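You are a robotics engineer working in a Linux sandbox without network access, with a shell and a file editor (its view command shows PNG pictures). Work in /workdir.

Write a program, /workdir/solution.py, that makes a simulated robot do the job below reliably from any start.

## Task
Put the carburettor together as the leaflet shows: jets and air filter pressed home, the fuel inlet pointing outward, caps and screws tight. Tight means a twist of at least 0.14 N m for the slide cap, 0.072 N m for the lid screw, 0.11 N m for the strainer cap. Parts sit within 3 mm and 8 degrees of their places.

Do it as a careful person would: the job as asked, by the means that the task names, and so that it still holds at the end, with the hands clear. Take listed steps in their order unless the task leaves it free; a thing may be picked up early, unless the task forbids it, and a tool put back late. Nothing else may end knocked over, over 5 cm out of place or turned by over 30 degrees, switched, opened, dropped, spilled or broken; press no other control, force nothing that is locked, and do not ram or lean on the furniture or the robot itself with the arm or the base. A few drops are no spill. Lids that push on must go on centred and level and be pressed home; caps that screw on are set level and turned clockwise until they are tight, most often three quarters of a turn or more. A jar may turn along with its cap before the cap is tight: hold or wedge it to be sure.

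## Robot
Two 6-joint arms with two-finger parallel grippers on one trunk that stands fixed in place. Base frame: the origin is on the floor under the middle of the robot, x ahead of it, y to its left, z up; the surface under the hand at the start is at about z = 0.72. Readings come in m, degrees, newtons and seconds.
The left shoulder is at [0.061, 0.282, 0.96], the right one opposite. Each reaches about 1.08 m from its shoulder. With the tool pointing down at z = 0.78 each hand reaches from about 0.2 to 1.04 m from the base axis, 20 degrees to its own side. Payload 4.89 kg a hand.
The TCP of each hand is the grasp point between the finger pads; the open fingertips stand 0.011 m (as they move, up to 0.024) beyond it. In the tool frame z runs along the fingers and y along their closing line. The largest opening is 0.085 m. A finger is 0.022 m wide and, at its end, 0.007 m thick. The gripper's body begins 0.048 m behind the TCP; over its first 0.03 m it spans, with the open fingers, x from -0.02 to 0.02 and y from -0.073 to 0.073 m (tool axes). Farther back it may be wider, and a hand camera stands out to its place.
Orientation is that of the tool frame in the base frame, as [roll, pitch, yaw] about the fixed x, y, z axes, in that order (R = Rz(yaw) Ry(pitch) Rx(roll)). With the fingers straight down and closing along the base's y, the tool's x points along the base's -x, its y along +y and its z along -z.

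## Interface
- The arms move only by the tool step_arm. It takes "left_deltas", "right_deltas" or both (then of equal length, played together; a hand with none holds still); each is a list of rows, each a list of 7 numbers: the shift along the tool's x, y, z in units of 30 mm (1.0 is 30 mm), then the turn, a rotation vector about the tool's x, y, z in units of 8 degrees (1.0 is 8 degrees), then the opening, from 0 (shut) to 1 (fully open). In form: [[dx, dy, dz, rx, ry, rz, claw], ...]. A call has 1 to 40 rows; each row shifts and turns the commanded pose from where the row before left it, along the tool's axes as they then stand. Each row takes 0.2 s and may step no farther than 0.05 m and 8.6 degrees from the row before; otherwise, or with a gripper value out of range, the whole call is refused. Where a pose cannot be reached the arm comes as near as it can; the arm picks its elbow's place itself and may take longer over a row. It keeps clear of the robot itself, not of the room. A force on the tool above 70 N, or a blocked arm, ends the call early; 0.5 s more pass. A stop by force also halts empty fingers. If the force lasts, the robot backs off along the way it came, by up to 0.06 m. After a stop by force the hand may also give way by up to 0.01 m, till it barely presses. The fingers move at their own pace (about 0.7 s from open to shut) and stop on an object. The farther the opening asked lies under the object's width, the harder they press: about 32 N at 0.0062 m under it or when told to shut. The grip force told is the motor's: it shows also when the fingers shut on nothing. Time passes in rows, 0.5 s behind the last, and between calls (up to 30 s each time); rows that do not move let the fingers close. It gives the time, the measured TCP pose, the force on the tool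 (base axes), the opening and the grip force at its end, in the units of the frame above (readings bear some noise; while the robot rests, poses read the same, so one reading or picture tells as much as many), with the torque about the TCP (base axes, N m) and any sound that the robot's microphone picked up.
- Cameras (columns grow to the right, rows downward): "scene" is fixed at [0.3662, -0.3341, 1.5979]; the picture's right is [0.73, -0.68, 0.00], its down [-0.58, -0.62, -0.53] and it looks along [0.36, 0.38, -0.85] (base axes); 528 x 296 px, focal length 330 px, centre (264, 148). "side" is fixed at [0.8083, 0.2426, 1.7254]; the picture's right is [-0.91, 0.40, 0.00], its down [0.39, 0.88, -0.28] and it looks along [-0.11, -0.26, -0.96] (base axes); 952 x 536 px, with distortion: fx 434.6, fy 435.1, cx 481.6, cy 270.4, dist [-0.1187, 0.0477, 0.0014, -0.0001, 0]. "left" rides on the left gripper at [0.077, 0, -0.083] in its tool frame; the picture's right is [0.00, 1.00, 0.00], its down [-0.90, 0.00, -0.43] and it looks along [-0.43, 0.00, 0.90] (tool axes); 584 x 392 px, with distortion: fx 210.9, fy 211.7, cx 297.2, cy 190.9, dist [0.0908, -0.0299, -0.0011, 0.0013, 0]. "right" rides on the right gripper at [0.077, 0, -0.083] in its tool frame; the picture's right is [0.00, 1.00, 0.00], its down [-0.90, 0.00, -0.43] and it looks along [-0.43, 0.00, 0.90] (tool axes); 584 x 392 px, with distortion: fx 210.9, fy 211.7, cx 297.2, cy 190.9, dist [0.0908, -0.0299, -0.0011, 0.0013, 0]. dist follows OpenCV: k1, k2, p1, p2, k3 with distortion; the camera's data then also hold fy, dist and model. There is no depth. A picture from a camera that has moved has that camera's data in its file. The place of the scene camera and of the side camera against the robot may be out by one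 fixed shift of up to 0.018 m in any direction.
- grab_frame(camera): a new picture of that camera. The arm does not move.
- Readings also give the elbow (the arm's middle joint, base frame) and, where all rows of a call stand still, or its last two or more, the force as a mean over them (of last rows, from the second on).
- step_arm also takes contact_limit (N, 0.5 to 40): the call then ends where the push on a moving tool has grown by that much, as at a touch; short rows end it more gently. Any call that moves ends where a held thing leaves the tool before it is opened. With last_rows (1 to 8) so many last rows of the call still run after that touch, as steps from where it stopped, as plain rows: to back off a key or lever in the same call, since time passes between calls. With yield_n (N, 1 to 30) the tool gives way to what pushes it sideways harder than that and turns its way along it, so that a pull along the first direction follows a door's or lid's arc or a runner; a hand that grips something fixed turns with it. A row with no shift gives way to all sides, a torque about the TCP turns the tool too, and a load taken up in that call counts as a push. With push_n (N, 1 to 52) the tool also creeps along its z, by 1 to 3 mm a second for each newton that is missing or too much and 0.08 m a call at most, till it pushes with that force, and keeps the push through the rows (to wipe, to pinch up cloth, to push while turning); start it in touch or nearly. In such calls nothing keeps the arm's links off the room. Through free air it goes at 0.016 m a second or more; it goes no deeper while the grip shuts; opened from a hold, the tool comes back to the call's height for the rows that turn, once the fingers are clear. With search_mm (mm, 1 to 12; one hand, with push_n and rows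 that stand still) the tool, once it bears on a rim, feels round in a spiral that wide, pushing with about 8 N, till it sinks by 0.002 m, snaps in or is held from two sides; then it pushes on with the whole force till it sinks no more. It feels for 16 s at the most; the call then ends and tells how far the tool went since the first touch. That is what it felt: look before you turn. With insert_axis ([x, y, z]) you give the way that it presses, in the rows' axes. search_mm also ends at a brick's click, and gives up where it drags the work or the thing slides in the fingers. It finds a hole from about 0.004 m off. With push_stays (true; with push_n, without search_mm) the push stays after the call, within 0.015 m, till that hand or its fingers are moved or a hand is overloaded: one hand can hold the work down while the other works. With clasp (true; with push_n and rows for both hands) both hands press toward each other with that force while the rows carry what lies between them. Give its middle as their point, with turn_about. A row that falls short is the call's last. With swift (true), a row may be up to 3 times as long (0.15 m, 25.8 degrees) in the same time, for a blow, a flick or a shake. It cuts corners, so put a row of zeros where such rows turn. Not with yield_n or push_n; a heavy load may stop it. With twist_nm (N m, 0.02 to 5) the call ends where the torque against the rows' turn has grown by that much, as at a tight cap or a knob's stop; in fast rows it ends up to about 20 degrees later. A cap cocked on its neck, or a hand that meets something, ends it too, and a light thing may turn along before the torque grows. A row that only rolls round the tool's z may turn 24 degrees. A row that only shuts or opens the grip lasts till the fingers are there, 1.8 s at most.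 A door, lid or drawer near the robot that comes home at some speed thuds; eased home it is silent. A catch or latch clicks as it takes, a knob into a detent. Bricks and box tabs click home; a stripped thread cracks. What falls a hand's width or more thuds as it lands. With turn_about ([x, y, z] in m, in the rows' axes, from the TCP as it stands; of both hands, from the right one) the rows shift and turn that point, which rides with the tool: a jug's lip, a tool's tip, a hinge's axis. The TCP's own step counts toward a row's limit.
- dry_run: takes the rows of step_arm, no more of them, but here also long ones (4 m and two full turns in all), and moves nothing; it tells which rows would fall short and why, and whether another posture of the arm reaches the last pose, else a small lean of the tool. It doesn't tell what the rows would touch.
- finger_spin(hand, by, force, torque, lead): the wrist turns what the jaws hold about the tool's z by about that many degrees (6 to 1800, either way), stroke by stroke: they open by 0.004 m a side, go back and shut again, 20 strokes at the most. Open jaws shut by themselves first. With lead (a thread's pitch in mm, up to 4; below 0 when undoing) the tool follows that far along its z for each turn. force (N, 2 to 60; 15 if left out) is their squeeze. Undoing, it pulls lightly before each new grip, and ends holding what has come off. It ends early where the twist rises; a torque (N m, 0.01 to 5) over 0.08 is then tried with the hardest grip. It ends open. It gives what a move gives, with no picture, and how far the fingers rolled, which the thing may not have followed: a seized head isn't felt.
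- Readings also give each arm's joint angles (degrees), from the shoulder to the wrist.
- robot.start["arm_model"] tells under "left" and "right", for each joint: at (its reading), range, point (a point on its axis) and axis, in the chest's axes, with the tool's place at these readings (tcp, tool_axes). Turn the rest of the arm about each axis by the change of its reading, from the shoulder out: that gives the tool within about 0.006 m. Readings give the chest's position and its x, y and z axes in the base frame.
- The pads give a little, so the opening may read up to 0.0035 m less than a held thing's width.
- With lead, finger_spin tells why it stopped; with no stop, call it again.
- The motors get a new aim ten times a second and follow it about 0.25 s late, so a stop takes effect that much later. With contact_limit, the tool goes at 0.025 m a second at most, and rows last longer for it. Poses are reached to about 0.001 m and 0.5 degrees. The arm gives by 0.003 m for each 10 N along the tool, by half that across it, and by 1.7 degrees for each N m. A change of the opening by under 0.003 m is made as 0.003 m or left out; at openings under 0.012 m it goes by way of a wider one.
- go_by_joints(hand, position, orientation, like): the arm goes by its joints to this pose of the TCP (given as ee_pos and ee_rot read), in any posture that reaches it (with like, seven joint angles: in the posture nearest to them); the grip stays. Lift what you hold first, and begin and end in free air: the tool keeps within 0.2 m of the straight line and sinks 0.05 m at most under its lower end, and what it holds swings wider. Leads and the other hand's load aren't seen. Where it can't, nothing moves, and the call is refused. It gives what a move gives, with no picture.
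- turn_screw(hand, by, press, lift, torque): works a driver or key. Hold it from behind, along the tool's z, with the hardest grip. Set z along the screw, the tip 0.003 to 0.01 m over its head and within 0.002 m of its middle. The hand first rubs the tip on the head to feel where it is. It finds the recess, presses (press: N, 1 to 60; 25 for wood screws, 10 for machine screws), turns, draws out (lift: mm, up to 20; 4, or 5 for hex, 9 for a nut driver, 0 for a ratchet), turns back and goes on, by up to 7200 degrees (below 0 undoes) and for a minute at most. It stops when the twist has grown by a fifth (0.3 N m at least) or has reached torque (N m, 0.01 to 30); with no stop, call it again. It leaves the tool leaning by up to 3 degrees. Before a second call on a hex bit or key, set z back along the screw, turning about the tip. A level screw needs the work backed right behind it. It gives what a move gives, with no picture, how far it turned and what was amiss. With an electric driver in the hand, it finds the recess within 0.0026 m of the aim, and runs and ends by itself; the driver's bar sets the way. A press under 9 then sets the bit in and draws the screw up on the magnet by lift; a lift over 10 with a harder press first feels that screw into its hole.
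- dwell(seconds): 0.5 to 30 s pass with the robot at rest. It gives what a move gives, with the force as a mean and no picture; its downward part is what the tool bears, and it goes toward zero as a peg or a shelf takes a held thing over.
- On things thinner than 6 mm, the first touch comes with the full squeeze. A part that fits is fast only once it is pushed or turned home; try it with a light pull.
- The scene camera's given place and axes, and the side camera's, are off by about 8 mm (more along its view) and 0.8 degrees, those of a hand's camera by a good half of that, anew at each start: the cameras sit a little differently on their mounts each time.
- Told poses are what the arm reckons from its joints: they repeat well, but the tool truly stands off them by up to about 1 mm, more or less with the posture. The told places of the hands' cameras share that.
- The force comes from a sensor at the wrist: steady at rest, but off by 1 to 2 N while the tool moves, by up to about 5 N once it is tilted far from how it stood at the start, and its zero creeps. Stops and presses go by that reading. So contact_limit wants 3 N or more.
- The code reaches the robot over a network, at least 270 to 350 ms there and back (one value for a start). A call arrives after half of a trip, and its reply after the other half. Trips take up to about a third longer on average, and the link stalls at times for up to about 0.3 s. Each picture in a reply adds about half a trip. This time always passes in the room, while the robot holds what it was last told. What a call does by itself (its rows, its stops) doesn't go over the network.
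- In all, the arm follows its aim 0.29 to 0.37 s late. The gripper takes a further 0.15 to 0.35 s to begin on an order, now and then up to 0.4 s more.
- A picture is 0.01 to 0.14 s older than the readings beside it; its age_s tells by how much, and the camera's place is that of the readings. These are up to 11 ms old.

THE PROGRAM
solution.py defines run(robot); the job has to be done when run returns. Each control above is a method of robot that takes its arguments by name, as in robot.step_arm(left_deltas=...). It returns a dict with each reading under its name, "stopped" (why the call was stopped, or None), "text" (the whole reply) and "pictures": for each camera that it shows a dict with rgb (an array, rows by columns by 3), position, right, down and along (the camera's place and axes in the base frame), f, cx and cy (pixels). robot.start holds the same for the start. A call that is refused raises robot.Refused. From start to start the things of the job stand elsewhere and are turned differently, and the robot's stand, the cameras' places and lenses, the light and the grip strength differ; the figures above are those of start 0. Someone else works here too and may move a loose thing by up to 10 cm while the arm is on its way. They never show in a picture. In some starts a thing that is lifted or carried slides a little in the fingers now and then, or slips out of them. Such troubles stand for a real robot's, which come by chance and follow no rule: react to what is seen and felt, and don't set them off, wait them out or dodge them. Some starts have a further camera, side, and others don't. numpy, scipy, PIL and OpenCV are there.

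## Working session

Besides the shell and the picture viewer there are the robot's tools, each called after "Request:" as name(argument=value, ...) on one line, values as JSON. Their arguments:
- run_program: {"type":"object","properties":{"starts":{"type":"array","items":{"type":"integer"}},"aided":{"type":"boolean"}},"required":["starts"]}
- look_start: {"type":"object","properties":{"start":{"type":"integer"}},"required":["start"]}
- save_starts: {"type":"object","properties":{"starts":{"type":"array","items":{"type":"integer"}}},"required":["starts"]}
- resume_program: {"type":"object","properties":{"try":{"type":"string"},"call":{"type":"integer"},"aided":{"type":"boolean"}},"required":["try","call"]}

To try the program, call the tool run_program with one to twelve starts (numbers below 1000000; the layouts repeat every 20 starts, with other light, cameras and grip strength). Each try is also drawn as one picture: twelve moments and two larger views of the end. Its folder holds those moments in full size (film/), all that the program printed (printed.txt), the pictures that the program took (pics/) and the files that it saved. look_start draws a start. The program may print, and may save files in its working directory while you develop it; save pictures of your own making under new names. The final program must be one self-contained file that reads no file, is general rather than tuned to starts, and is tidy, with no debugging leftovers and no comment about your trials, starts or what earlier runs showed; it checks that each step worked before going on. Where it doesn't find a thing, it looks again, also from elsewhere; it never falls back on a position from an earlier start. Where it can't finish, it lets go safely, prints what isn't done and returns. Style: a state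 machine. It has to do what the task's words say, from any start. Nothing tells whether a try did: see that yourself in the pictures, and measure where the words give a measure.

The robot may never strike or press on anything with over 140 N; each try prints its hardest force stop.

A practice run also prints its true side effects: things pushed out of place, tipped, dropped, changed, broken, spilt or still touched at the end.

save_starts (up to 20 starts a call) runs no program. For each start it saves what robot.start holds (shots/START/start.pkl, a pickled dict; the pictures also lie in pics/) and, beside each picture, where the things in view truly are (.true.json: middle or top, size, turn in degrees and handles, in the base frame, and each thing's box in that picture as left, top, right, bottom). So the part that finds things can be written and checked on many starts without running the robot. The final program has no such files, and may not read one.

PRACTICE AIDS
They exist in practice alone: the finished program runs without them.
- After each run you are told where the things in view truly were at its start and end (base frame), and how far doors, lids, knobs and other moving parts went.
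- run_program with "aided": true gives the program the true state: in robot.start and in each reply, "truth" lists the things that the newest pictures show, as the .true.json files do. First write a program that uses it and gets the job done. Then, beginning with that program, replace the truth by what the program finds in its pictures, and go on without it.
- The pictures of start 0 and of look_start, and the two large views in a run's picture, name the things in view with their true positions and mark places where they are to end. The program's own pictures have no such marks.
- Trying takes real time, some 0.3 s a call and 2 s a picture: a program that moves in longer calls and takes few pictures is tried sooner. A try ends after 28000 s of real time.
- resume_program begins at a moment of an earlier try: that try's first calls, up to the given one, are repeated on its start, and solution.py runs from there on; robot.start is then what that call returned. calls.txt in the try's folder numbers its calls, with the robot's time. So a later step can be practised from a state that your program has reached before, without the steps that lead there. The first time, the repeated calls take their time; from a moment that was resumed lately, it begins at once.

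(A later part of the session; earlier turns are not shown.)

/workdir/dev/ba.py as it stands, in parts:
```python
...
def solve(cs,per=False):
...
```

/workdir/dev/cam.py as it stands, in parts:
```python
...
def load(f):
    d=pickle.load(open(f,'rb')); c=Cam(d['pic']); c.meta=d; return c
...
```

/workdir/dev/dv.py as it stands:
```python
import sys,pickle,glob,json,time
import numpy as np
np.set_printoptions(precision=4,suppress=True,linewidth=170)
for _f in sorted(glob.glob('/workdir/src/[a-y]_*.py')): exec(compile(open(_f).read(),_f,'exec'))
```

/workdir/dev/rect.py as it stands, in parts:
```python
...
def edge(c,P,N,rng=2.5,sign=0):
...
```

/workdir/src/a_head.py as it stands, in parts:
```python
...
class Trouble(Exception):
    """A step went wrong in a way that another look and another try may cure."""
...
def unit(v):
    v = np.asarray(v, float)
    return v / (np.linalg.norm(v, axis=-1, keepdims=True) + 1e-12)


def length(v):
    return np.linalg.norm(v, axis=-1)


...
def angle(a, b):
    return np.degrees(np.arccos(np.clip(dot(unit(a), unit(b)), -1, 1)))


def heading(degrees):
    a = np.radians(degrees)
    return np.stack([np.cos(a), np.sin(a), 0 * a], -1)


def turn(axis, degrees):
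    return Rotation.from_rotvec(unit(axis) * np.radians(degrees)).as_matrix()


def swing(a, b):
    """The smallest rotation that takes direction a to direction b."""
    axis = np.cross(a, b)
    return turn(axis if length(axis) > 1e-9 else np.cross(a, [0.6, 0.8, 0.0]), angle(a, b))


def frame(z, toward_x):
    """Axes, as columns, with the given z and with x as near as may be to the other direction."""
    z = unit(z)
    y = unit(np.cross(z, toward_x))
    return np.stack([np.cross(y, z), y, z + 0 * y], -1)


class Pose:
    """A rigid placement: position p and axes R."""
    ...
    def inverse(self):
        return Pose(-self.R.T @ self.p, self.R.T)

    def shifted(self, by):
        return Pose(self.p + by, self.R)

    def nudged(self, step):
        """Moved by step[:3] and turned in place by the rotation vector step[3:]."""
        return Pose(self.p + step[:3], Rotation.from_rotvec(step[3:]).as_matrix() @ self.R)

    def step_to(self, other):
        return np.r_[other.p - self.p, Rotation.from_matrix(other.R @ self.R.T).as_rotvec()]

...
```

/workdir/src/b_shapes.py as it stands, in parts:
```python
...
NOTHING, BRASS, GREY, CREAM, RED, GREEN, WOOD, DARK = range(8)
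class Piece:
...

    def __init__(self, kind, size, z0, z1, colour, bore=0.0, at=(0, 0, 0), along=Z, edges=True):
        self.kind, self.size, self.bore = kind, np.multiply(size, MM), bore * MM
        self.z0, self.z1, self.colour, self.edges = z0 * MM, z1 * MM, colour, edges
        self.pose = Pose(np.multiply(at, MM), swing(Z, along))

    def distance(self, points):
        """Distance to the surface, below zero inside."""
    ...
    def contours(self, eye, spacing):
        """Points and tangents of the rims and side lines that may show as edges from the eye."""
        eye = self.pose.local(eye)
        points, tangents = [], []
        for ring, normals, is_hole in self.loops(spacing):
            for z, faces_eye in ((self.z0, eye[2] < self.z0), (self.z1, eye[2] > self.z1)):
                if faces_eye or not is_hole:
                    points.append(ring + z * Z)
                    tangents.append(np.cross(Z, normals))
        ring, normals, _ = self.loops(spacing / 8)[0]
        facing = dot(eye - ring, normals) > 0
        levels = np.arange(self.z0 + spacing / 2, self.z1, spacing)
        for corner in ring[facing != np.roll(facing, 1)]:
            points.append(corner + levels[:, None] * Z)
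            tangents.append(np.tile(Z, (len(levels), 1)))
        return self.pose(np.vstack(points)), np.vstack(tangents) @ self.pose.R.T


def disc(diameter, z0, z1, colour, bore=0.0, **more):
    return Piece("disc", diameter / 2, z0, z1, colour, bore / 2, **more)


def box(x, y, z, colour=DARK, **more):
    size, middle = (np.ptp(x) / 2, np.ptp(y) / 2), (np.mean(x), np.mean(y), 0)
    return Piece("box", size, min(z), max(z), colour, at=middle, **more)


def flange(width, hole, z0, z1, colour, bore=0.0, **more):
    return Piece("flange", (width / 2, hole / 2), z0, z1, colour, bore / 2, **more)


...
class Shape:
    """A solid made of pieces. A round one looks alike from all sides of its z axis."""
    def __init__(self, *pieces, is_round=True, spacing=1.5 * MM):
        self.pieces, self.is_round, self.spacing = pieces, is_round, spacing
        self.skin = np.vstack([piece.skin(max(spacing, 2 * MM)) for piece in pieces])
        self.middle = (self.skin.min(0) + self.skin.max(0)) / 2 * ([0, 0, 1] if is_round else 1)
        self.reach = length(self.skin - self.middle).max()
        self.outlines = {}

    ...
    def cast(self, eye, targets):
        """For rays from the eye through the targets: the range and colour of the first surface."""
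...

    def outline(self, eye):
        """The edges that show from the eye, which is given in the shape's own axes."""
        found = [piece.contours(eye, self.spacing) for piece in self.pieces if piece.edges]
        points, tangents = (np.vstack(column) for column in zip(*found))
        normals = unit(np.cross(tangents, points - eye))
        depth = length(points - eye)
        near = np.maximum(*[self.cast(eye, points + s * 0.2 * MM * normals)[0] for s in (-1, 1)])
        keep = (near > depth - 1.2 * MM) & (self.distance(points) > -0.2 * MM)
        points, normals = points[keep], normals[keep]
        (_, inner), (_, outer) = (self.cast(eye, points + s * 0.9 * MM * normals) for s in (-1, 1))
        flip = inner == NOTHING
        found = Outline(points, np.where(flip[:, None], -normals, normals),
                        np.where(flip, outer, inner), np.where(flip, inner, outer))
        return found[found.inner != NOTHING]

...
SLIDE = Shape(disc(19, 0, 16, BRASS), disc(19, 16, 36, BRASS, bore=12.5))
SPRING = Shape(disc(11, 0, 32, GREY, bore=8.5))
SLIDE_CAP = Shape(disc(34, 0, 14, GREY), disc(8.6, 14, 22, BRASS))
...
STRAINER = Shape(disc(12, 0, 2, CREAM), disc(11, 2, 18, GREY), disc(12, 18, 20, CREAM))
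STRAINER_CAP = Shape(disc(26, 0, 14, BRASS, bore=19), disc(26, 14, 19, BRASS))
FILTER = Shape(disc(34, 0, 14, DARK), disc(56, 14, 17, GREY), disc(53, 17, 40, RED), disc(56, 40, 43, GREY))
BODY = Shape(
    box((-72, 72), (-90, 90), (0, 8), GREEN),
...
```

View /workdir/tmp/a.png

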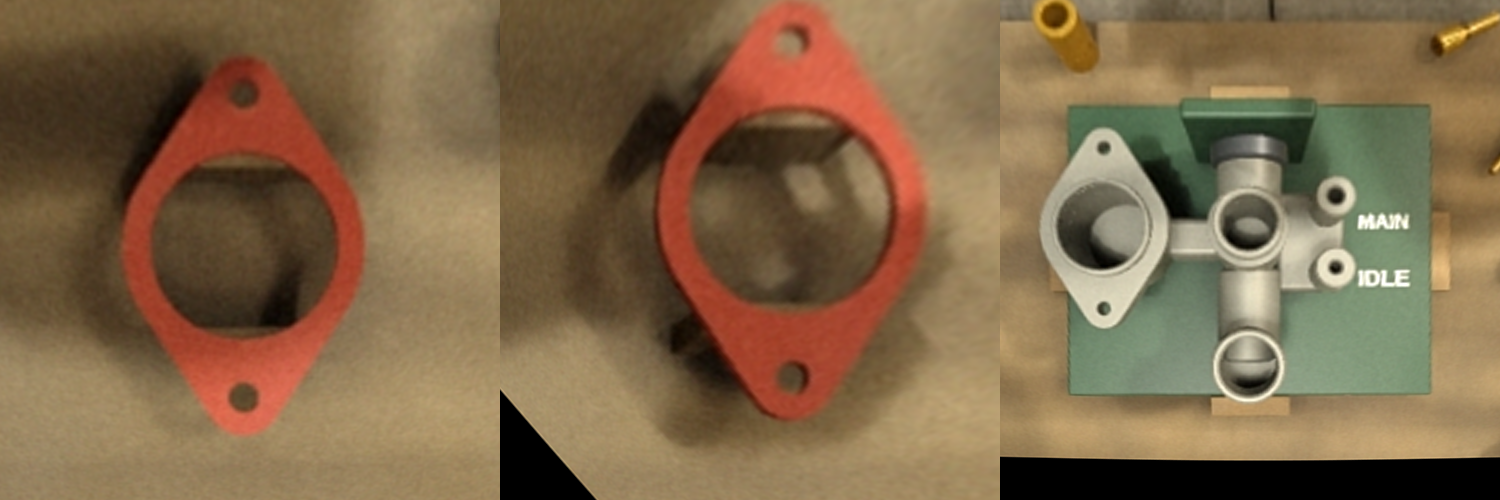

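```bash
cd /workdir; python3 - <<'E'
s=open('src/b_shapes.py').read()
i=s.index('BODY = Shape(')
s=s[:i]+'''SCREWDRIVER = Shape(disc(6, 0, 100, GREY), disc(33, 100, 204, GREEN), spacing=3 * MM)

# The body's origin lies on the board under the slide's tower; x points to the leaflet, y to the chamber.
CHAMBER, INTAKE, MAIN_BOSS, IDLE_BOSS = (0, 54, 0), (-52, 0, 0), (14, -34, 0), (-14, -34, 0)
BODY = Shape(
    box((-72, 72), (-90, 90), (0, 8), GREEN), box((41, 49), (-25, 25), (8, 68), GREEN),
    disc(24.2, 77, 85.5, GREY, bore=19.6), disc(27, 25, 77, GREY, bore=19.6),
    flange(48, 4.7, 67, 73.3, GREY, bore=32, at=CHAMBER), disc(35.6, 73.3, 76.8, GREY, bore=32, at=CHAMBER),
    disc(38, 25, 67, GREY, bore=32, at=CHAMBER),
    disc(15.2, 30, 64.5, GREY, bore=5.8, at=MAIN_BOSS), disc(15.2, 30, 64.5, GREY, bore=4.2, at=IDLE_BOSS),
    disc(27.2, 40, 72.3, GREY, bore=21.8, at=INTAKE),
    disc(27, -55, 41, GREY, at=(0, 0, 40), along=X, edges=False),
    box((-22, 22), (-42, 36), (20, 30), GREY, edges=False),
    is_round=False, spacing=2 * MM)
FITTINGS = [Shape(piece) for piece in (
    disc(14, 0, 25, WOOD, at=(-5, -150, 0)), disc(11, 0, 17, WOOD, at=(-5, -200, 0)),
    disc(22, 0, 7, WOOD, at=(65, -205, 0)), disc(23, 0, 6, WOOD, at=(-35, 250, 0)),
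    disc(17.5, 0, 6, WOOD, at=(-35, 150, 0)), disc(17.5, 0, 6, WOOD, at=(-35, 195, 0)),
    box((26, 34), (210, 240), (0, 12), WOOD), box((66, 74), (210, 240), (0, 12), WOOD),
    box((-82, -72), (-20, 20), (0, 7), WOOD), box((72, 82), (-20, 20), (0, 7), WOOD),
    box((-20, 20), (-100, -90), (0, 7), WOOD), box((-20, 20), (90, 100), (0, 7), WOOD))]
BOARD = box((-150, 120), (-390, 390), (-12, 0), WOOD)
BENCH = box((-400, 600), (-1200, 560), (-100, -12))
WALL = box((-900, 900), (552, 700), (-100, 1500))
CLUTTER = box((-300, 500), (-1200, -470), (-12, 255))
LEAFLET = box((0, 100), (-212, 212), (-10, 308))
BOARD_THICKNESS = 12 * MM
LEAFLET_LEAN = 30


def finger_reach(width):
    """How far the fingertips stand beyond the TCP at this opening."""
    return np.sqrt((57.5 * MM) ** 2 - (width / 2 - 5.7 * MM) ** 2) - 33 * MM


def gripper(width, known={}):
    """The gripper in the tool frame, from the pads back to the wrist, with the camera last."""
    half = round(width / MM) / 2
    if half not in known:
        end = finger_reach(2 * half * MM) / MM
        finger = [((-11, 11), (half, half + 7.5), (end - 38, end)),
                  ((-10, 10), (half, half + 13.5), (end - 38, end - 7)),
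                  ((-14, 14), (half, half + 32), (end - 58, end - 36)),
                  ((-20, 20), (max(half - 8, 0), max(half + 34, 54)), (-60, end - 52))]
        pieces = [box(x, np.multiply(y, side), z) for x, y, z in finger for side in (-1, 1)]
        known[half] = Shape(*pieces, box((-20, 20), (-75, 75), (-98, -48)), disc(78, -200, -75, DARK),
                            box((58, 103), (-21, 21), (-124, -82)), is_round=False, spacing=8 * MM)
    return known[half]

'''
s=s.replace('''        self.skin = np.vstack([piece.skin(max(spacing, 2 * MM)) for piece in pieces])
        self.middle = (self.skin.min(0) + self.skin.max(0)) / 2 * ([0, 0, 1] if is_round else 1)
''','''        self.skin = np.vstack([piece.skin(max(spacing, 2 * MM)) for piece in pieces])
        self.middle = np.round((self.skin.min(0) + self.skin.max(0)) / 2, 4)
''')
s=s.replace('''    def outline(self, eye):
        """The edges that show from the eye, which is given in the shape's own axes."""
        found = [piece.contours(eye, self.spacing) for piece in self.pieces if piece.edges]
        points, tangents = (np.vstack(column) for column in zip(*found))
''','''    def outline(self, eye):
        """The edges that show from the eye, which is given in the shape's own axes."""
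        found = [piece.contours(eye, self.spacing) for piece in self.pieces if piece.edges]
        points, tangents = (np.vstack(column) for column in zip(*found))
''')
s=s.replace('''                if faces_eye or not is_hole:
''','''                if not is_hole or (faces_eye and z in self.mouths):
''')
s=s.replace('''along=Z, edges=True):''','''along=Z, edges=True, mouths=(1,)):''')
s=s.replace('''        self.pose = Pose(np.multiply(at, MM), swing(Z, along))
''','''        self.pose = Pose(np.multiply(at, MM), swing(Z, along))
        self.mouths = [(self.z0, self.z1)[end] for end in mouths]
''')
s=s.replace('''disc(27, 25, 77, GREY, bore=19.6),''','''disc(27, 25, 77, GREY, bore=19.6, mouths=()),''')
s=s.replace('''disc(38, 25, 67, GREY, bore=32, at=CHAMBER),''','''disc(38, 25, 67, GREY, bore=32, at=CHAMBER, mouths=()),''')
s=s.replace('''flange(48, 4.7, 67, 73.3, GREY, bore=32, at=CHAMBER),''','''flange(48, 4.7, 67, 73.3, GREY, bore=34, at=CHAMBER),''')
s=s.replace('disc(11, 0, 32, GREY, bore=8.5)','disc(11, 0, 32, GREY, bore=8.5, mouths=(0, 1))').replace('disc(26, 0, 14, BRASS, bore=19)','disc(26, 0, 14, BRASS, bore=19, mouths=(0,))')
open('src/b_shapes.py','w').write(s)
E
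cat > src/c_vision.py <<'E'

# ----------------------------------------------------------------------------------------- vision

@dataclass
class Solid:
    """A shape in its place."""
    shape: Shape
    pose: Pose

    @property
    def middle(self):
        return self.pose(self.shape.middle)

    def hides(self, eye, points):
        ranges, _ = self.shape.cast(self.pose.local(eye), self.pose.local(points))
        return ranges < length(points - eye) - 0.8 * MM


class View:
    """A picture of a hand camera, white-balanced so that the board's wood has no colour."""

    def __init__(self, picture, mount, wood, fingers):
        axes = np.transpose([picture["right"], picture["down"], picture["along"]])
        self.told = Pose(picture["position"], Rotation.from_matrix(axes).as_matrix())
        self.pose = self.told * mount
        self.focal = np.array([picture["f"], picture.get("fy", picture["f"])])
        self.centre = np.array([picture["cx"], picture["cy"]])
        self.lens = np.array(picture.get("dist", np.zeros(5)), float)
        self.rgb = picture["rgb"]
        self.fingers = fingers
        self.clear = self.unmasked(Solid(Shape(*fingers.shape.pieces[:9], spacing=0.1), fingers.pose))
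        self.balance(wood)

    def unmasked(self, solid):
        """Ones where the solid does not cover the picture."""
        mask = np.ones(self.rgb.shape[:2], np.float32)
        for piece in solid.shape.pieces:
            pixels = self.project(solid.pose(piece.skin(8 * MM)), limit=6.0)
            pixels = pixels[pixels[:, 0] > -5000]
            if len(pixels) > 2:
                cv2.fillConvexPoly(mask, cv2.convexHull(np.int32(np.round(pixels))), 0)
        return cv2.erode(mask, np.ones((5, 5), np.uint8))

    def balance(self, wood):
        """Derives a brightness and two colour channels, in which edges mix linearly."""
        light = self.rgb.astype(np.float32) / np.float32(wood)
        red, green, blue = cv2.split(light)
        self.channels = cv2.merge([(red + green) / 2, red - green, blue - green])
        self.soft = cv2.GaussianBlur(self.channels, (0, 0), 0.7)
        self.tints = None

    def project(self, points, pose=None, limit=3.0):
        q = (pose or self.pose).local(points)
        depth = np.maximum(q[..., 2], 1e-4)
        x, y = q[..., 0] / depth, q[..., 1] / depth
        square = x * x + y * y
        r = np.minimum(square, 2.0)
        k1, k2, p1, p2, k3 = self.lens
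        gain = 1 + r * (k1 + r * (k2 + r * k3))
        u = x * gain + 2 * p1 * x * y + p2 * (r + 2 * x * x)
        v = y * gain + 2 * p2 * x * y + p1 * (r + 2 * y * y)
        return np.where((square < limit)[..., None], np.stack([u, v], -1) * self.focal + self.centre, -9999.0)

    def rays(self, pixels):
        matrix = np.array([[self.focal[0], 0, self.centre[0]], [0, self.focal[1], self.centre[1]], [0, 0, 1]])
        flat = cv2.undistortPoints(np.reshape(pixels, (-1, 1, 2)).astype(float), matrix, self.lens)[:, 0]
        return unit(np.c_[flat, np.ones(len(flat))]) @ self.pose.R.T

    def on_level(self, pixels, z):
        rays = self.rays(pixels)
        return self.pose.p + rays * ((z - self.pose.p[2]) / np.minimum(rays[:, 2], -0.05))[:, None]

    def sees(self, points):
        return sample(self.clear, self.project(points)) > 0.5

    def across(self, points, normals):
        """Where edge points lie in the picture, and the direction across the edge there."""
        pixels = self.project(points)
        along = unit(self.project(points + 1e-4 * np.cross(normals, unit(points - self.pose.p))) - pixels)
        across = np.stack([-along[..., 1], along[..., 0]], -1)
        return pixels, across * np.sign(dot(across, self.project(points + 1e-4 * normals) - pixels))[..., None]


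def sample(image, pixels, smooth=cv2.INTER_LINEAR):
    """The image's values at any array of pixel positions; zero outside."""
    flat = np.reshape(pixels, (-1, 2)).astype(np.float32)
    padded = np.pad(flat, ((0, -len(flat) % 512 or 512), (0, 0))).reshape(-1, 512, 2)
    values = cv2.remap(image, padded, None, smooth).reshape(-1, *image.shape[2:])
    return values[:len(flat)].reshape(pixels.shape[:-1] + image.shape[2:])


def contrast(a, b):
    """How far two samples differ for their brightness; colour counts for more, as shadows spare it."""
    change = (a - b) * np.float32([1.0, 3.0, 1.8])
    return length(change) / ((a[..., 0] + b[..., 0]) / 2 + 0.15)


@dataclass
class Edges:
    """Edges found in one view for points of a model."""
    view: View
    points: np.ndarray
    found: np.ndarray
    across: np.ndarray
    weight: np.ndarray

    def misses(self, pose, camera=None):
        return dot(self.view.project(pose(self.points), camera) - self.found, self.across) * self.weight


def visible_outline(view, solid, others=()):
    outline = solid.shape.outline(solid.pose.local(view.pose.p))
    points = solid.pose(outline.points)
    height, width = view.clear.shape
    pixels = view.project(points)
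    keep = np.all((pixels > 4) & (pixels < [width - 5, height - 5]), 1)
    for other in others:
        keep[keep] = ~other.hides(view.pose.p, points[keep])
    return outline[keep]


def find_edges(view, outline, pose, reach):
    """Looks across each edge of the outline, reach pixels to either side, for the picture's own edge."""
    pixels, across = view.across(pose(outline.points), outline.normals @ pose.R.T)
    steps = np.arange(-reach - 0.75, reach + 0.76, 0.25)
    line = sample(view.soft, pixels[:, None] + steps[:, None] * across[:, None], cv2.INTER_CUBIC)
    change = length((line[:, 4:] - line[:, :-4]) * np.float32([1.0, 3.0, 1.8]))
    strength = change / (line[:, :, 0].mean(1, keepdims=True) + 0.15)
    middle, offsets = strength[:, 1:-1], steps[3:-3]
    peaks = (middle >= strength[:, :-2]) & (middle > strength[:, 2:])
    merit = peaks * np.sqrt(middle) * np.exp(-0.5 * (offsets / reach) ** 2)
    rows, best = np.arange(len(merit)), merit.argmax(1)
    low, top, high = (strength[rows, best + k] for k in range(3))
    offset = offsets[best] + 0.125 * (high - low) / np.maximum(2 * top - low - high, 1e-6)
    keep = (merit[rows, best] > 0) & (top > 0.03)
    weight = np.sqrt(top / (top + 0.1))
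    return Edges(view, outline.points[keep], (pixels + offset[:, None] * across)[keep], across[keep], weight[keep])


def robust_step(misses, spread, drift, scale):
    """Minimises misses(step), heeding outliers little, while drift + step stays within its spread."""
    step = np.zeros(len(spread))
    base = misses(step)
    slopes = np.stack([(misses(1e-5 * e) - base) / 1e-5 for e in np.eye(len(spread))], 1)
    for _ in range(6):
        weight = 1 / (1 + ((base + slopes @ step) / scale) ** 2)
        normal = (slopes.T * weight) @ slopes + np.diag(1 / spread ** 2)
        step = -np.linalg.solve(normal, (slopes.T * weight) @ base + drift / spread ** 2)
    return step


def spread(shift_mm, turn_degrees):
    return np.r_[np.ones(3) * shift_mm * MM, np.ones(3) * np.radians(turn_degrees)]


def refine(solid, views, freedom, others=(), reaches=(3, 2, 1.5, 1.2), own_fingers=True):
    """Fits the solid's pose to the edges in the views; freedom is how far it may be from its guess."""
    centre = Pose(solid.shape.middle)
    guess = now = solid.pose * centre
    back = centre.inverse()
    outlines = []
    for count, reach in enumerate(reaches):
        if count % 2 == 0:
            outlines = [visible_outline(view, Solid(solid.shape, now * back), others) for view in views]
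            if own_fingers:
                outlines = [o[view.sees((now * back)(o.points))] for o, view in zip(outlines, views)]
        edges = [find_edges(view, outline, now * back, reach) for view, outline in zip(views, outlines)]
        now = now.nudged(robust_step(lambda step: np.concatenate([e.misses(now.nudged(step) * back) for e in edges]),
                                     freedom, guess.step_to(now), 0.3 * reach))
    hits = sum(np.sum(np.abs(e.misses(now * back)) < 0.7 * e.weight) for e in edges)
    return Solid(solid.shape, now * back), hits / max(sum(len(o.points) for o in outlines), 30)


def best_shift(view, outline, pose, reach):
    """The shift in pixels that lays an outline best on the picture's edges."""
    pixels, across = view.across(pose(outline.points), outline.normals @ pose.R.T)
    shifts = np.array(list(itertools.product(np.arange(-reach, reach + 1, 1.0), repeat=2)))
    at = pixels[::3] + shifts[:, None]
    strength = contrast(sample(view.soft, at + across[::3]), sample(view.soft, at - across[::3]))
    return shifts[np.mean(strength / (strength + 0.25), 1).argmax()]


def calibrate(views, body, mount):
    """Solves for the camera's seat on the hand and the body's place from views of the body."""
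    def cameras(step):
        return [view.told * mount.nudged(step[:6]) for view in views]

    freedom = np.r_[spread(10, 1), spread(20, (0.05, 0.05, 5))]
    for reach in (None, 4, 3, 2, 1.5, 1.2):
        if reach in (None, 4, 2):
            outlines = [visible_outline(view, Solid(BODY, body)) for view in views]
            outlines = [o[view.sees(body(o.points))] for o, view in zip(outlines, views)]
        if reach is None:
            edges = []
            for view, outline in zip(views, outlines):
                points = outline.points[::10]
                moved = view.project(body(points)) + best_shift(view, outline, body, 24)
                edges += [Edges(view, points, moved, np.tile(e, (len(points), 1)), 1.0) for e in np.eye(2)]
        else:
            edges = [find_edges(view, outline, body, reach) for view, outline in zip(views, outlines)]
        drift = np.r_[Pose().step_to(mount), 0, 0, 0, Pose().step_to(body)[3:5], 0]
        step = robust_step(lambda s: np.concatenate([e.misses(body.nudged(s[6:]), e.view.told * mount.nudged(s[:6]))
                                                     for e in edges]), freedom, drift, 0.3 * (reach or 10))
        mount, body = mount.nudged(step[:6]), body.nudged(step[6:])
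        for view in views:
            view.pose = view.told * mount
    misses = np.concatenate([np.abs(e.misses(body)) / e.weight for e in edges])
    return mount, body, np.sum(misses < 0.7) / sum(len(o.points) for o in outlines)

E
cat > src/e_arm.py <<'E'

# ------------------------------------------------------------------------------------ arms and room

UPPER_ARM, FOREARM, WRIST_OFFSET, WRIST_LINK, HAND_LENGTH = 0.425, 0.392, 0.134, 0.0998, 0.2422
CAMERA = np.array([0.077, 0.0, -0.083])
FULL_OPENING = 0.085
STIFFNESS = 2500.0


def tool_axes(pointing, camera_side):
    return frame(pointing, camera_side)


def down(yaw):
    """Tool axes with the fingers straight down; at yaw 0 the camera is on the robot's side."""
    return frame(-Z, -heading(yaw))


class Room:
    """All that the arms must keep clear of, placed from the carburettor body."""

    def __init__(self):
        self.body = None
        self.leaflet = None
        self.screwdriver = None
        self.parts = {}

    def settle(self, body):
        self.body = body
        self.leaflet = self.leaflet or body * Pose((0.135, 0.047, -BOARD_THICKNESS), turn(Y, LEAFLET_LEAN))
        self.screwdriver = Solid(SCREWDRIVER, body * Pose((-0.11, -0.337, 0.015), swing(Z, Y)))

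    def solids(self, skip=()):
        fixed = [Solid(shape, self.body) for shape in [BODY] + FITTINGS] + [self.screwdriver]
        loose = [part.solid for part in self.parts.values() if part.solid and not part.holder and part not in skip]
        return fixed + loose

    def cloud(self, skip=()):
        return np.vstack([solid.pose(solid.shape.skin) for solid in self.solids(skip)])

    def floor_gap(self, points):
        local = self.body.local(points)
        return np.minimum(BOARD.distance(local), BENCH.distance(local))

    def furniture_gap(self, points):
        local = self.body.local(points)
        return np.min([WALL.distance(local), CLUTTER.distance(local), LEAFLET.distance(self.leaflet.local(points))], 0)

    def floor_under(self, point):
        """The height of the board or the bench under a point."""
        on_board = BOARD.distance(self.body.local(point) * [1, 1, 0] - MM * Z) < 0
        return self.body.p[2] - (0 if on_board else BOARD_THICKNESS)


class Hand:
    """One arm: its readings, its kinematics, collision-free travel and its camera."""

    def __init__(self, robot, side, room):
        self.robot, self.side, self.room = robot, side, room
        self.sign = 1 if side == "left" else -1
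        self.shoulder = np.add(robot.start["chest position"], robot.start["arm_model"][side]["point"][0])
        self.other = None
        self.mount, self.wood, self.offset = Pose(), np.array([150.0, 115.0, 75.0]), np.zeros(3)
        self.load = None
        self.read(robot.start)
        self.aim, self.opening = self.pose, FULL_OPENING

    def read(self, reply):
        """Takes over a reply's readings; offset makes both arms agree on where the body is."""
        side = self.side
        axes = Rotation.from_euler("xyz", reply[side + "_ee_rot"], degrees=True).as_matrix()
        self.pose = Pose(reply[side + "_ee_pos"] + self.offset, axes)
        self.force, self.moment = np.array(reply[side + "_wrist_force"]), np.array(reply[side + "_moment"])
        self.width, self.reply = reply[side + "_gripper_width"], reply
        return reply

    # Kinematics

    def wrist_axes(self, p, pointing):
        """The arm's heading, its sideways axis and the middle wrist axis for a tool place and direction."""
        x, y, _ = p - HAND_LENGTH * pointing - self.shoulder
        ahead = heading(np.degrees(np.arctan2(y, x) + self.sign * np.arcsin(WRIST_OFFSET / max(np.hypot(x, y), 0.14))))
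        sideways = np.cross(Z, ahead)
        return ahead, sideways, unit(np.cross(pointing, sideways))

    def roll(self, pose):
        """The last joint's angle, counted anticlockwise as seen from the wrist."""
        zero = -self.wrist_axes(pose.p, pose.axis)[2]
        return np.degrees(np.arctan2(dot(np.cross(zero, pose.R[:, 0]), -pose.axis), dot(zero, pose.R[:, 0])))

    def rolled(self, p, pointing, roll):
        return Pose(p, turn(-pointing, roll) @ frame(pointing, -self.wrist_axes(p, pointing)[2]))

    def links(self, pose):
        """Balls (x, y, z, radius) that fill the arm at this tool pose; None where it cannot be reached."""
        ahead, sideways, middle = self.wrist_axes(pose.p, pose.axis)
        wrist = pose.p - HAND_LENGTH * pose.axis
        bend = wrist - WRIST_LINK * middle
        out, up = dot(bend - self.shoulder, ahead), bend[2] - self.shoulder[2]
        cosine = (out ** 2 + up ** 2 - UPPER_ARM ** 2 - FOREARM ** 2) / (2 * UPPER_ARM * FOREARM)
        if not -0.85 < cosine < 0.97 or abs(self.roll(pose)) > 168 or abs(dot(sideways, pose.axis)) > 0.93:
            return None
        elbow_angle = np.arccos(cosine)
        lean = np.arctan2(out, up) - np.arctan2(FOREARM * np.sin(elbow_angle), UPPER_ARM + FOREARM * cosine)
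        pitch = np.degrees(lean + elbow_angle - np.arctan2(dot(middle, ahead), middle[2])) + 90
        if not 10 < pitch < 230:
            return None
        outward = self.sign * sideways
        elbow = self.shoulder + UPPER_ARM * (np.sin(lean) * ahead + np.cos(lean) * Z)
        knuckle = bend + WRIST_OFFSET * outward
        bones = [(self.shoulder - 0.138 * outward, elbow - 0.138 * outward, 0.065, 6), (elbow, knuckle, 0.05, 8),
                 (knuckle + 0.008 * outward, bend, 0.052, 4), (bend - 0.015 * middle, wrist, 0.052, 3),
                 (wrist - 0.015 * pose.axis, wrist + 0.09 * pose.axis, 0.05, 4)]
        return np.vstack([np.c_[np.linspace(a, b, n), np.full(n, radius)] for a, b, radius, n in bones])

    def checker(self, skip=(), width=None, floor=True):
        """A function that tells how much room a tool pose has to spare, up to 2 cm; below zero is none."""
        room, shape = self.room, gripper(self.width if width is None else width)
        cloud = room.cloud(skip)
        rival = self.other.links(self.other.pose)
        rival_hand = self.other.pose(gripper(self.other.width).skin[::3])
        if self.other.load:
            rival_hand = np.vstack([rival_hand, self.other.pose(self.other.load.pose(self.other.load.shape.skin))])

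        def spare(pose, carrying=True):
            balls = self.links(pose)
            if balls is None:
                return -1.0
            centres, radii, skin = balls[:, :3], balls[:, 3], pose(shape.skin)
            gaps = [0.02, np.min(np.minimum(room.furniture_gap(centres), room.floor_gap(centres)) - radii) - 8 * MM,
                    room.furniture_gap(skin).min() - 4 * MM,
                    room.floor_gap(skin if floor else skin[shape.skin[:, 2] < -0.01]).min(),
                    np.min(length(skin[::4, None] - centres[6:14]) - radii[6:14]) - 0.02,
                    shape.distance(pose.local(rival_hand)).min() - 0.015,
                    np.min(length(rival_hand[::3, None] - centres) - radii) - 0.02]
            if rival is not None:
                gaps += [np.min(length(centres[:, None] - rival[:, :3]) - radii[:, None] - rival[:, 3]) - 0.025,
                         np.min(shape.distance(pose.local(rival[:, :3])) - rival[:, 3]) - 0.02]
            if min(gaps) < -0.02:
                return min(gaps)
            near = pose.local(cloud)
            near = near[np.all((near > [-0.06, -0.095, -0.22]) & (near < [0.125, 0.095, 0.11]), 1)]
            if len(near):
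                body = near[near[:, 2] < 0.045]
                gaps += [shape.distance(body).min()] if len(body) else []
            low = balls[balls[:, 2] - radii < room.body.p[2] + 0.15]
            if len(low):
                gaps.append(np.min(length(cloud[::15, None] - low[:, :3]) - low[:, 3]) - 8 * MM)
            if self.load and carrying:
                carried = (pose * self.load.pose)(self.load.shape.skin[::3])
                gaps += [room.floor_gap(carried).min(), room.furniture_gap(carried).min()]
                near = near[length(near - self.load.middle) < self.load.shape.reach + 0.02]
                gaps += [self.load.shape.distance(self.load.pose.local(near)).min()] if len(near) else []
            return min(gaps)

        return spare

    # Motion

    def leg(self, start, goal, step=0.035, degrees=7.0):
        """Poses along a straight line on which the wrist rolls the way that its joint allows."""
        rolls, tip = (self.roll(start), self.roll(goal)), angle(start.axis, goal.axis)
        count = int(max(1, length(goal.p - start.p) / step + 1, (tip + abs(rolls[1] - rolls[0])) / degrees + 1))
        while True:
            poses = [start] + [self.rolled(start.p + t * (goal.p - start.p),
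                                           turn(np.cross(start.axis, goal.axis), t * tip) @ start.axis,
                                           rolls[0] + t * (rolls[1] - rolls[0]))
                                for t in np.arange(1, count + 1) / count]
            if max(length(a.step_to(b)[3:]) for a, b in zip(poses, poses[1:])) < np.radians(degrees + 1):
                return poses[1:]
            count += 1 + count // 4

    def routes(self, start, goal):
        """Ways from one pose to another as lists of corners, the shorter ones first."""
        yield [goal]
        for height in (0.13, 0.18, 0.25, 0.33):
            level = self.room.body.p[2] + height
            for back in (0.0, 0.06, 0.15):
                over = [pose.shifted(max(level - pose.p[2], 0) * (Z - back / height * X)) for pose in (start, goal)]
                yield over + [goal]
                middle = (over[0].p + over[1].p) / 2 - back * X
                yield [over[0], self.rolled(middle, -Z, (self.roll(start) + self.roll(goal)) / 2), over[1], goal]

    def plan(self, goal):
        spare = self.checker()
        at_start, at_goal = spare(self.aim), spare(goal)
        if at_goal < 0:
            return None
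        for corners in self.routes(self.aim, goal):
            def is_clear(pose):
                allowed = min(0.012, at_start + 0.15 * length(pose.p - self.aim.p) - 1.5 * MM,
                              at_goal + 0.15 * length(pose.p - goal.p) - 1.5 * MM)
                return spare(pose) >= allowed

            if all(map(is_clear, corners)) and all(
                    is_clear(pose) for a, b in zip([self.aim] + corners, corners) for pose in self.leg(a, b, 0.015, 8)):
                return corners
        return None

    def send(self, poses, rest=2, **options):
        """Plays the poses as rows, then rests; returns why the robot stopped short, if it did."""
        rows = []
        for pose in poses:
            step = self.aim.inverse() * pose
            rows.append([*(step.p / 0.03), *(Rotation.from_matrix(step.R).as_rotvec(degrees=True) / 8)])
            self.aim = pose
        rows = [[float(v) for v in (*row, self.opening / FULL_OPENING)] for row in rows + [[0] * 6] * rest]
        for first in range(0, len(rows), 40):
            reply = self.read(self.robot.step_arm(**{self.side + "_deltas": rows[first:first + 40]}, **options))
            if reply["stopped"]:
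                self.aim = self.pose
                return reply["stopped"]
        return None

    def follow(self, corners):
        """Moves through free air and makes up for what the arm is off at the end."""
        poses, start = [], self.aim
        for corner in corners:
            if length(start.step_to(corner)) > 1e-4:
                leg = self.leg(start, corner)
                poses += leg[:-1] + self.leg(([start] + leg)[-2], corner, 0.012) + [corner]
            start = corner
        stopped = self.send(poses)
        for _ in range(3):
            error = self.pose.step_to(corners[-1])
            if stopped or length(error[:3]) > 0.03:
                self.aim = self.pose
                raise Trouble(f"the {self.side} arm did not get through: {stopped or 'it fell short'}")
            if length(error[:3]) < 0.6 * MM and length(error[3:]) < np.radians(0.4):
                break
            self.aim = self.pose
            stopped = self.send(self.leg(self.aim, corners[-1]))

    def travel(self, goal):
        corners = self.plan(goal)
        if corners is None:
            raise Trouble(f"no clear way for the {self.side} arm")
        self.follow(corners)

    def slide(self, by, step=0.008, rest=2, **options):
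        """A straight move without planning, for use close to the work."""
        count = int(length(by) / step) + 1
        return self.send([self.aim.shifted(np.multiply(by, (k + 1) / count)) for k in range(count)], rest, **options)

    def set_opening(self, width):
        self.opening = float(np.clip(width, 0, FULL_OPENING))
        self.send([], 2)

    def park(self):
        self.travel(Pose((0.38, 0.32 * self.sign, 1.04), down(0)))

    # Looking

    def snap(self):
        picture = dict(self.robot.grab_frame(camera=self.side)["pictures"][self.side])
        picture["position"] = picture["position"] + self.offset
        return View(picture, self.mount, self.wood, Solid(gripper(self.width), self.pose))

    def viewpoints(self, target, toward, ranges=(0.13, 0.155, 0.19, 0.24)):
        """Tool poses from which the camera sees the target from about that direction, the best first."""
        options = []
        for distance, bearing, off_axis in itertools.product(ranges, range(0, 360, 30), (0, 12, 24)):
            axes = frame(-toward, heading(bearing + 1)) @ turn(Y, off_axis)
            pose = Pose(target + distance * toward - axes @ CAMERA, axes)
            cost = (distance / 0.02 + max(angle(pose.axis, -Z) - 20, 0) / 12 + abs(off_axis - 12) / 24
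                    + abs(self.roll(pose) - self.roll(self.aim)) / 70)
            options.append((cost, pose))
        return [pose for _, pose in sorted(options, key=lambda option: option[0])]

    def look(self, poses, margin=0.012):
        """Takes a picture from the first of the poses that can be reached safely."""
        spare = self.checker()
        for pose in itertools.islice((pose for pose in poses if spare(pose) >= margin), 4):
            corners = self.plan(pose)
            if corners:
                self.follow(corners)
                return self.snap()
        return None

E
cat > tmp/t.py <<'E'
exec(open('dev/dv.py').read())
def loadview(f,mount=Pose(),wood=(150,115,75)):
    d=pickle.load(open(f,'rb')); return View(d['pic'],mount,wood,Solid(gripper(d['w']),Pose(d['p'],d['R'])))
for run,pre,ks,b in (('005_start4','body',range(15),(0.69,0.05)),('005_start4','body',[1,3,5,7,11,13],(0.69,0.05)),('005_start4','body',[0,2,4,6,8,10,12],(0.69,0.05)),('007_start0','left',range(12),(0.74,0.05)),('007_start0','right',range(12),(0.74,0.05))):
    t=time.time()
    vs=[loadview(f'runs/{run}/{pre}{k}.pkl') for k in ks]
    m,body,q=calibrate(vs,Pose((b[0]+0.006,b[1]-0.005,0.735),turn(Z,1.5)),Pose())
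    print(Pose().step_to(m)*([1e3]*3+[57.3]*3),Pose().step_to(body)*([1e3]*3+[57.3]*3),q,time.time()-t)
    if len(vs)>10:
        for v in vs:
            s,q=refine(Solid(BODY,body),[v],spread(1,0.03)); print('   ',(body.step_to(s.pose)*([1e3]*3+[57.3]*3)).round(2),round(q,2))
E
python3 tmp/t.py
```

```text
[-0.8464  4.6409  1.6209 -0.2416  0.1742  0.2261] [691.1553  49.5755 734.4293   0.2215   0.1207   0.1355] 0.5522514315460697 6.898805856704712
    [-0.4   0.55 -0.61 -0.   -0.02  0.  ] 0.66
    [-0.44  0.21  0.11 -0.01 -0.02  0.01] 0.61
    [-1.14  0.38  0.17 -0.   -0.01 -0.  ] 0.53
    [-0.25  0.07  0.34  0.   -0.    0.  ] 0.53
    [-0.25 -0.29  0.2   0.01  0.   -0.  ] 0.51
    [-0.05 -1.34 -0.23 -0.    0.01 -0.  ] 0.44
    [-0.16 -0.96 -0.45  0.01 -0.01  0.  ] 0.6
    [-0.15  0.09 -0.51  0.02 -0.01  0.  ] 0.65
    [ 0.01  0.09 -0.15  0.01 -0.   -0.  ] 0.72
    [-0.45  0.1   0.04 -0.   -0.02 -0.  ] 0.66
    [-0.65  0.33  0.06 -0.01 -0.02  0.  ] 0.64
    [-0.08  0.47  0.42 -0.02 -0.01 -0.01] 0.65
    [-0.57  0.53 -0.43 -0.01 -0.01 -0.01] 0.56
    [-0.41  0.55  0.19  0.   -0.    0.01] 0.5
    [-0.14  0.29 -0.32 -0.01 -0.02  0.  ] 0.68
[-1.1026  4.4461  0.4628 -0.4759  0.3158 -0.0756] [691.4059  49.3595 735.4176   0.0502   0.0821   0.5563] 0.5269117164424023 2.6812191009521484
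[ 1.0417  0.9874  0.7011 -1.1375 -0.236  -0.4519] [691.7873  48.4761 733.621    0.1106   0.03     0.648 ] 0.46900420757363254 3.206963539123535
[-3.0829  3.5987 -0.9681 -0.2395 -0.2678 -0.2823] [740.4198  49.355  734.2357   0.1664   0.0436   0.0779] 0.5198355104015482 5.4848315715789795
    [-0.22  0.14 -0.35 -0.   -0.02 -0.01] 0.69
    [-0.2   0.23 -0.06 -0.01 -0.03  0.  ] 0.63
    [-0.43  0.04 -0.13 -0.   -0.   -0.  ] 0.45
    [-0.51  0.56  0.53  0.01 -0.    0.01] 0.42
    [-0.24  0.02 -0.38 -0.    0.    0.  ] 0.38
    [-0.23  0.65  0.28 -0.02  0.01 -0.  ] 0.68
    [-0.09  0.33 -0.1  -0.01 -0.    0.  ] 0.66
    [-0.39 -0.02 -0.11  0.   -0.01  0.  ] 0.66
    [ 0.09  0.1  -0.38  0.02  0.   -0.  ] 0.66
    [-0.01 -1.54 -0.59  0.01 -0.01  0.  ] 0.54
    [-0.72 -0.8   0.02  0.01  0.   -0.  ] 0.47
    [ 0.19  0.37 -0.06 -0.01 -0.01  0.  ] 0.71
[-1.3553 -3.0398  1.1441 -1.0372  0.3813  0.3635] [741.7732  46.7897 732.655   -0.0005  -0.0556   0.3668] 0.38728881737731297 5.440656423568726
    [-0.12 -0.11 -0.35  0.   -0.   -0.  ] 0.44
    [-0.41 -0.58  1.43 -0.   -0.   -0.  ] 0.41
    [-0.61 -0.23  0.42 -0.    0.   -0.  ] 0.48
    [-0.88 -0.48  0.89 -0.   -0.    0.  ] 0.38
    [ 0.41 -1.04  0.55  0.    0.   -0.  ] 0.41
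    [-0.19 -0.32  0.23 -0.   -0.   -0.  ] 0.34
    [-0.11 -0.    0.48  0.    0.    0.  ] 0.36
    [-0.24 -0.06  0.76 -0.    0.   -0.  ] 0.44
    [-0.03  0.32  0.82  0.   -0.   -0.01] 0.4
    [-0.05  0.57 -0.12  0.   -0.   -0.  ] 0.43
    [ 0.26 -0.09 -0.39  0.01 -0.   -0.  ] 0.42
    [-0.48  0.35  1.33 -0.    0.   -0.01] 0.43
```

```bash
cd /workdir; python3 - <<'E'
s=open('src/c_vision.py').read()
i=s.index('def best_shift'); j=s.index('def calibrate')
s=s[:i]+'''def best_match(view, outline, pose, reach):
    """Where an outline's points lie in the picture once it is shifted and scaled onto the edges."""
    def merit(depth, shifts):
        pixels, across = view.across(pose(outline.points) + depth * sight, outline.normals @ pose.R.T)
        at = pixels + shifts[:, None]
        strength = contrast(sample(view.soft, at + across), sample(view.soft, at - across))
        score = np.mean(strength / (strength + 0.25), 1)
        return score.max(), shifts[score.argmax()], at[score.argmax()]

    def grid(half, step):
        return np.array(list(itertools.product(np.arange(-half, half + 0.1, step), repeat=2)))

    sight = unit(pose(outline.points).mean(0) - view.pose.p)
    shift = max((merit(depth, grid(reach, 1.5)) for depth in (-8 * MM, 0, 8 * MM)), key=lambda m: m[0])[1]
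    return max((merit(depth, shift + grid(4, 1)) for depth in np.arange(-16, 17, 2) * MM), key=lambda m: m[0])[2]


'''+s[j:]
s=s.replace('''    for reach in (None, 4, 3, 2, 1.5, 1.2):
        if reach in (None, 4, 2):''','''    for count, reach in enumerate((None, 4, 3, 3, 2, 2, 1.5, 1.5, 1.2, 1.2)):
        if count in (0, 1, 5):''')
s=s.replace('''                points = outline.points[::10]
                moved = view.project(body(points)) + best_shift(view, outline, body, 24)
''','''                few = outline[::len(outline.points) // 150 + 1]
                points, moved = few.points, best_match(view, few, body, 24)
''')
s=s.replace('''    def cameras(step):
        return [view.told * mount.nudged(step[:6]) for view in views]

''','')
s=s.replace("freedom = np.r_[spread(10, 1), spread(20, (0.05, 0.05, 5))]","freedom = np.r_[spread(3, 0.1), spread(20, (0.005, 0.005, 5))]")
open('src/c_vision.py','w').write(s)
E
sed -i 's/if len(vs)>10/if len(vs)>12/' tmp/t.py; python3 tmp/t.py; python3 - <<'E'
import sys; sys.path.insert(0,'/workdir/dev')
from ba import *
for s in ('left','right'): solve([load(f'/workdir/runs/007_start0/{s}{k}.pkl') for k in range(12)])
E
```

```text
[-0.6958  5.8837  4.3717  0.2719  0.1353  0.2441] [690.8922  49.7716 731.9907   0.0001  -0.0017   0.0339] 0.6500488758553274 7.608891487121582
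    [ 0.01  0.29 -0.45  0.   -0.01  0.  ] 0.75
    [-0.07 -0.05  0.18  0.    0.    0.  ] 0.69
    [-0.08 -0.04  0.06 -0.   -0.01  0.  ] 0.63
    [-0.17 -0.08  0.13 -0.01  0.   -0.  ] 0.62
    [ 0.43  0.72 -0.61  0.01 -0.01 -0.  ] 0.53
    [-0.19 -0.58  0.55 -0.01  0.   -0.  ] 0.57
    [ 0.02 -0.04  0.09  0.   -0.01  0.  ] 0.61
    [ 0.15  0.04 -0.1   0.   -0.01 -0.  ] 0.69
    [ 0.06 -0.08 -0.02  0.   -0.01  0.  ] 0.72
    [ 0.04  0.02  0.34 -0.    0.    0.  ] 0.7
    [-0.15 -0.15 -0.06 -0.    0.01 -0.  ] 0.7
    [ 0.23 -0.12 -0.03  0.01  0.   -0.  ] 0.67
    [-0.18  0.39  0.53 -0.   -0.    0.  ] 0.68
    [ 0.25 -0.13 -0.42 -0.01 -0.02  0.01] 0.58
    [ 0.01 -0.   -0.31  0.   -0.    0.  ] 0.75
[-0.5631  5.6279  4.3184  0.1936  0.1336  0.0704] [690.9431  49.7079 731.9222  -0.      -0.0007   0.1993] 0.6178967994774657 2.920537233352661
[-0.6379  5.9853  4.2256  0.2803  0.1339  0.214 ] [690.8265  49.8041 732.093    0.0001  -0.001    0.0711] 0.6485379290860291 3.5254592895507812
[-3.2745  4.4546  2.0147  0.1818 -0.2709 -0.0632] [740.4129  49.4564 731.4178   0.0012   0.0008  -0.1412] 0.6147322510298038 6.115205764770508
[ 0.6981  0.6252 11.1721  0.0837 -0.0583  0.1474] [739.9212  48.8748 732.1182  -0.0006  -0.0006   0.0733] 0.6386912065439673 5.93451714515686
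55 1838 0.278490018308329 [-3.37  4.22  2.41] [ 0.153 -0.184 -0.129]
53 1725 0.3217054722584879 [ 0.5   0.11 10.83] [-0.122  0.003  0.131]
```

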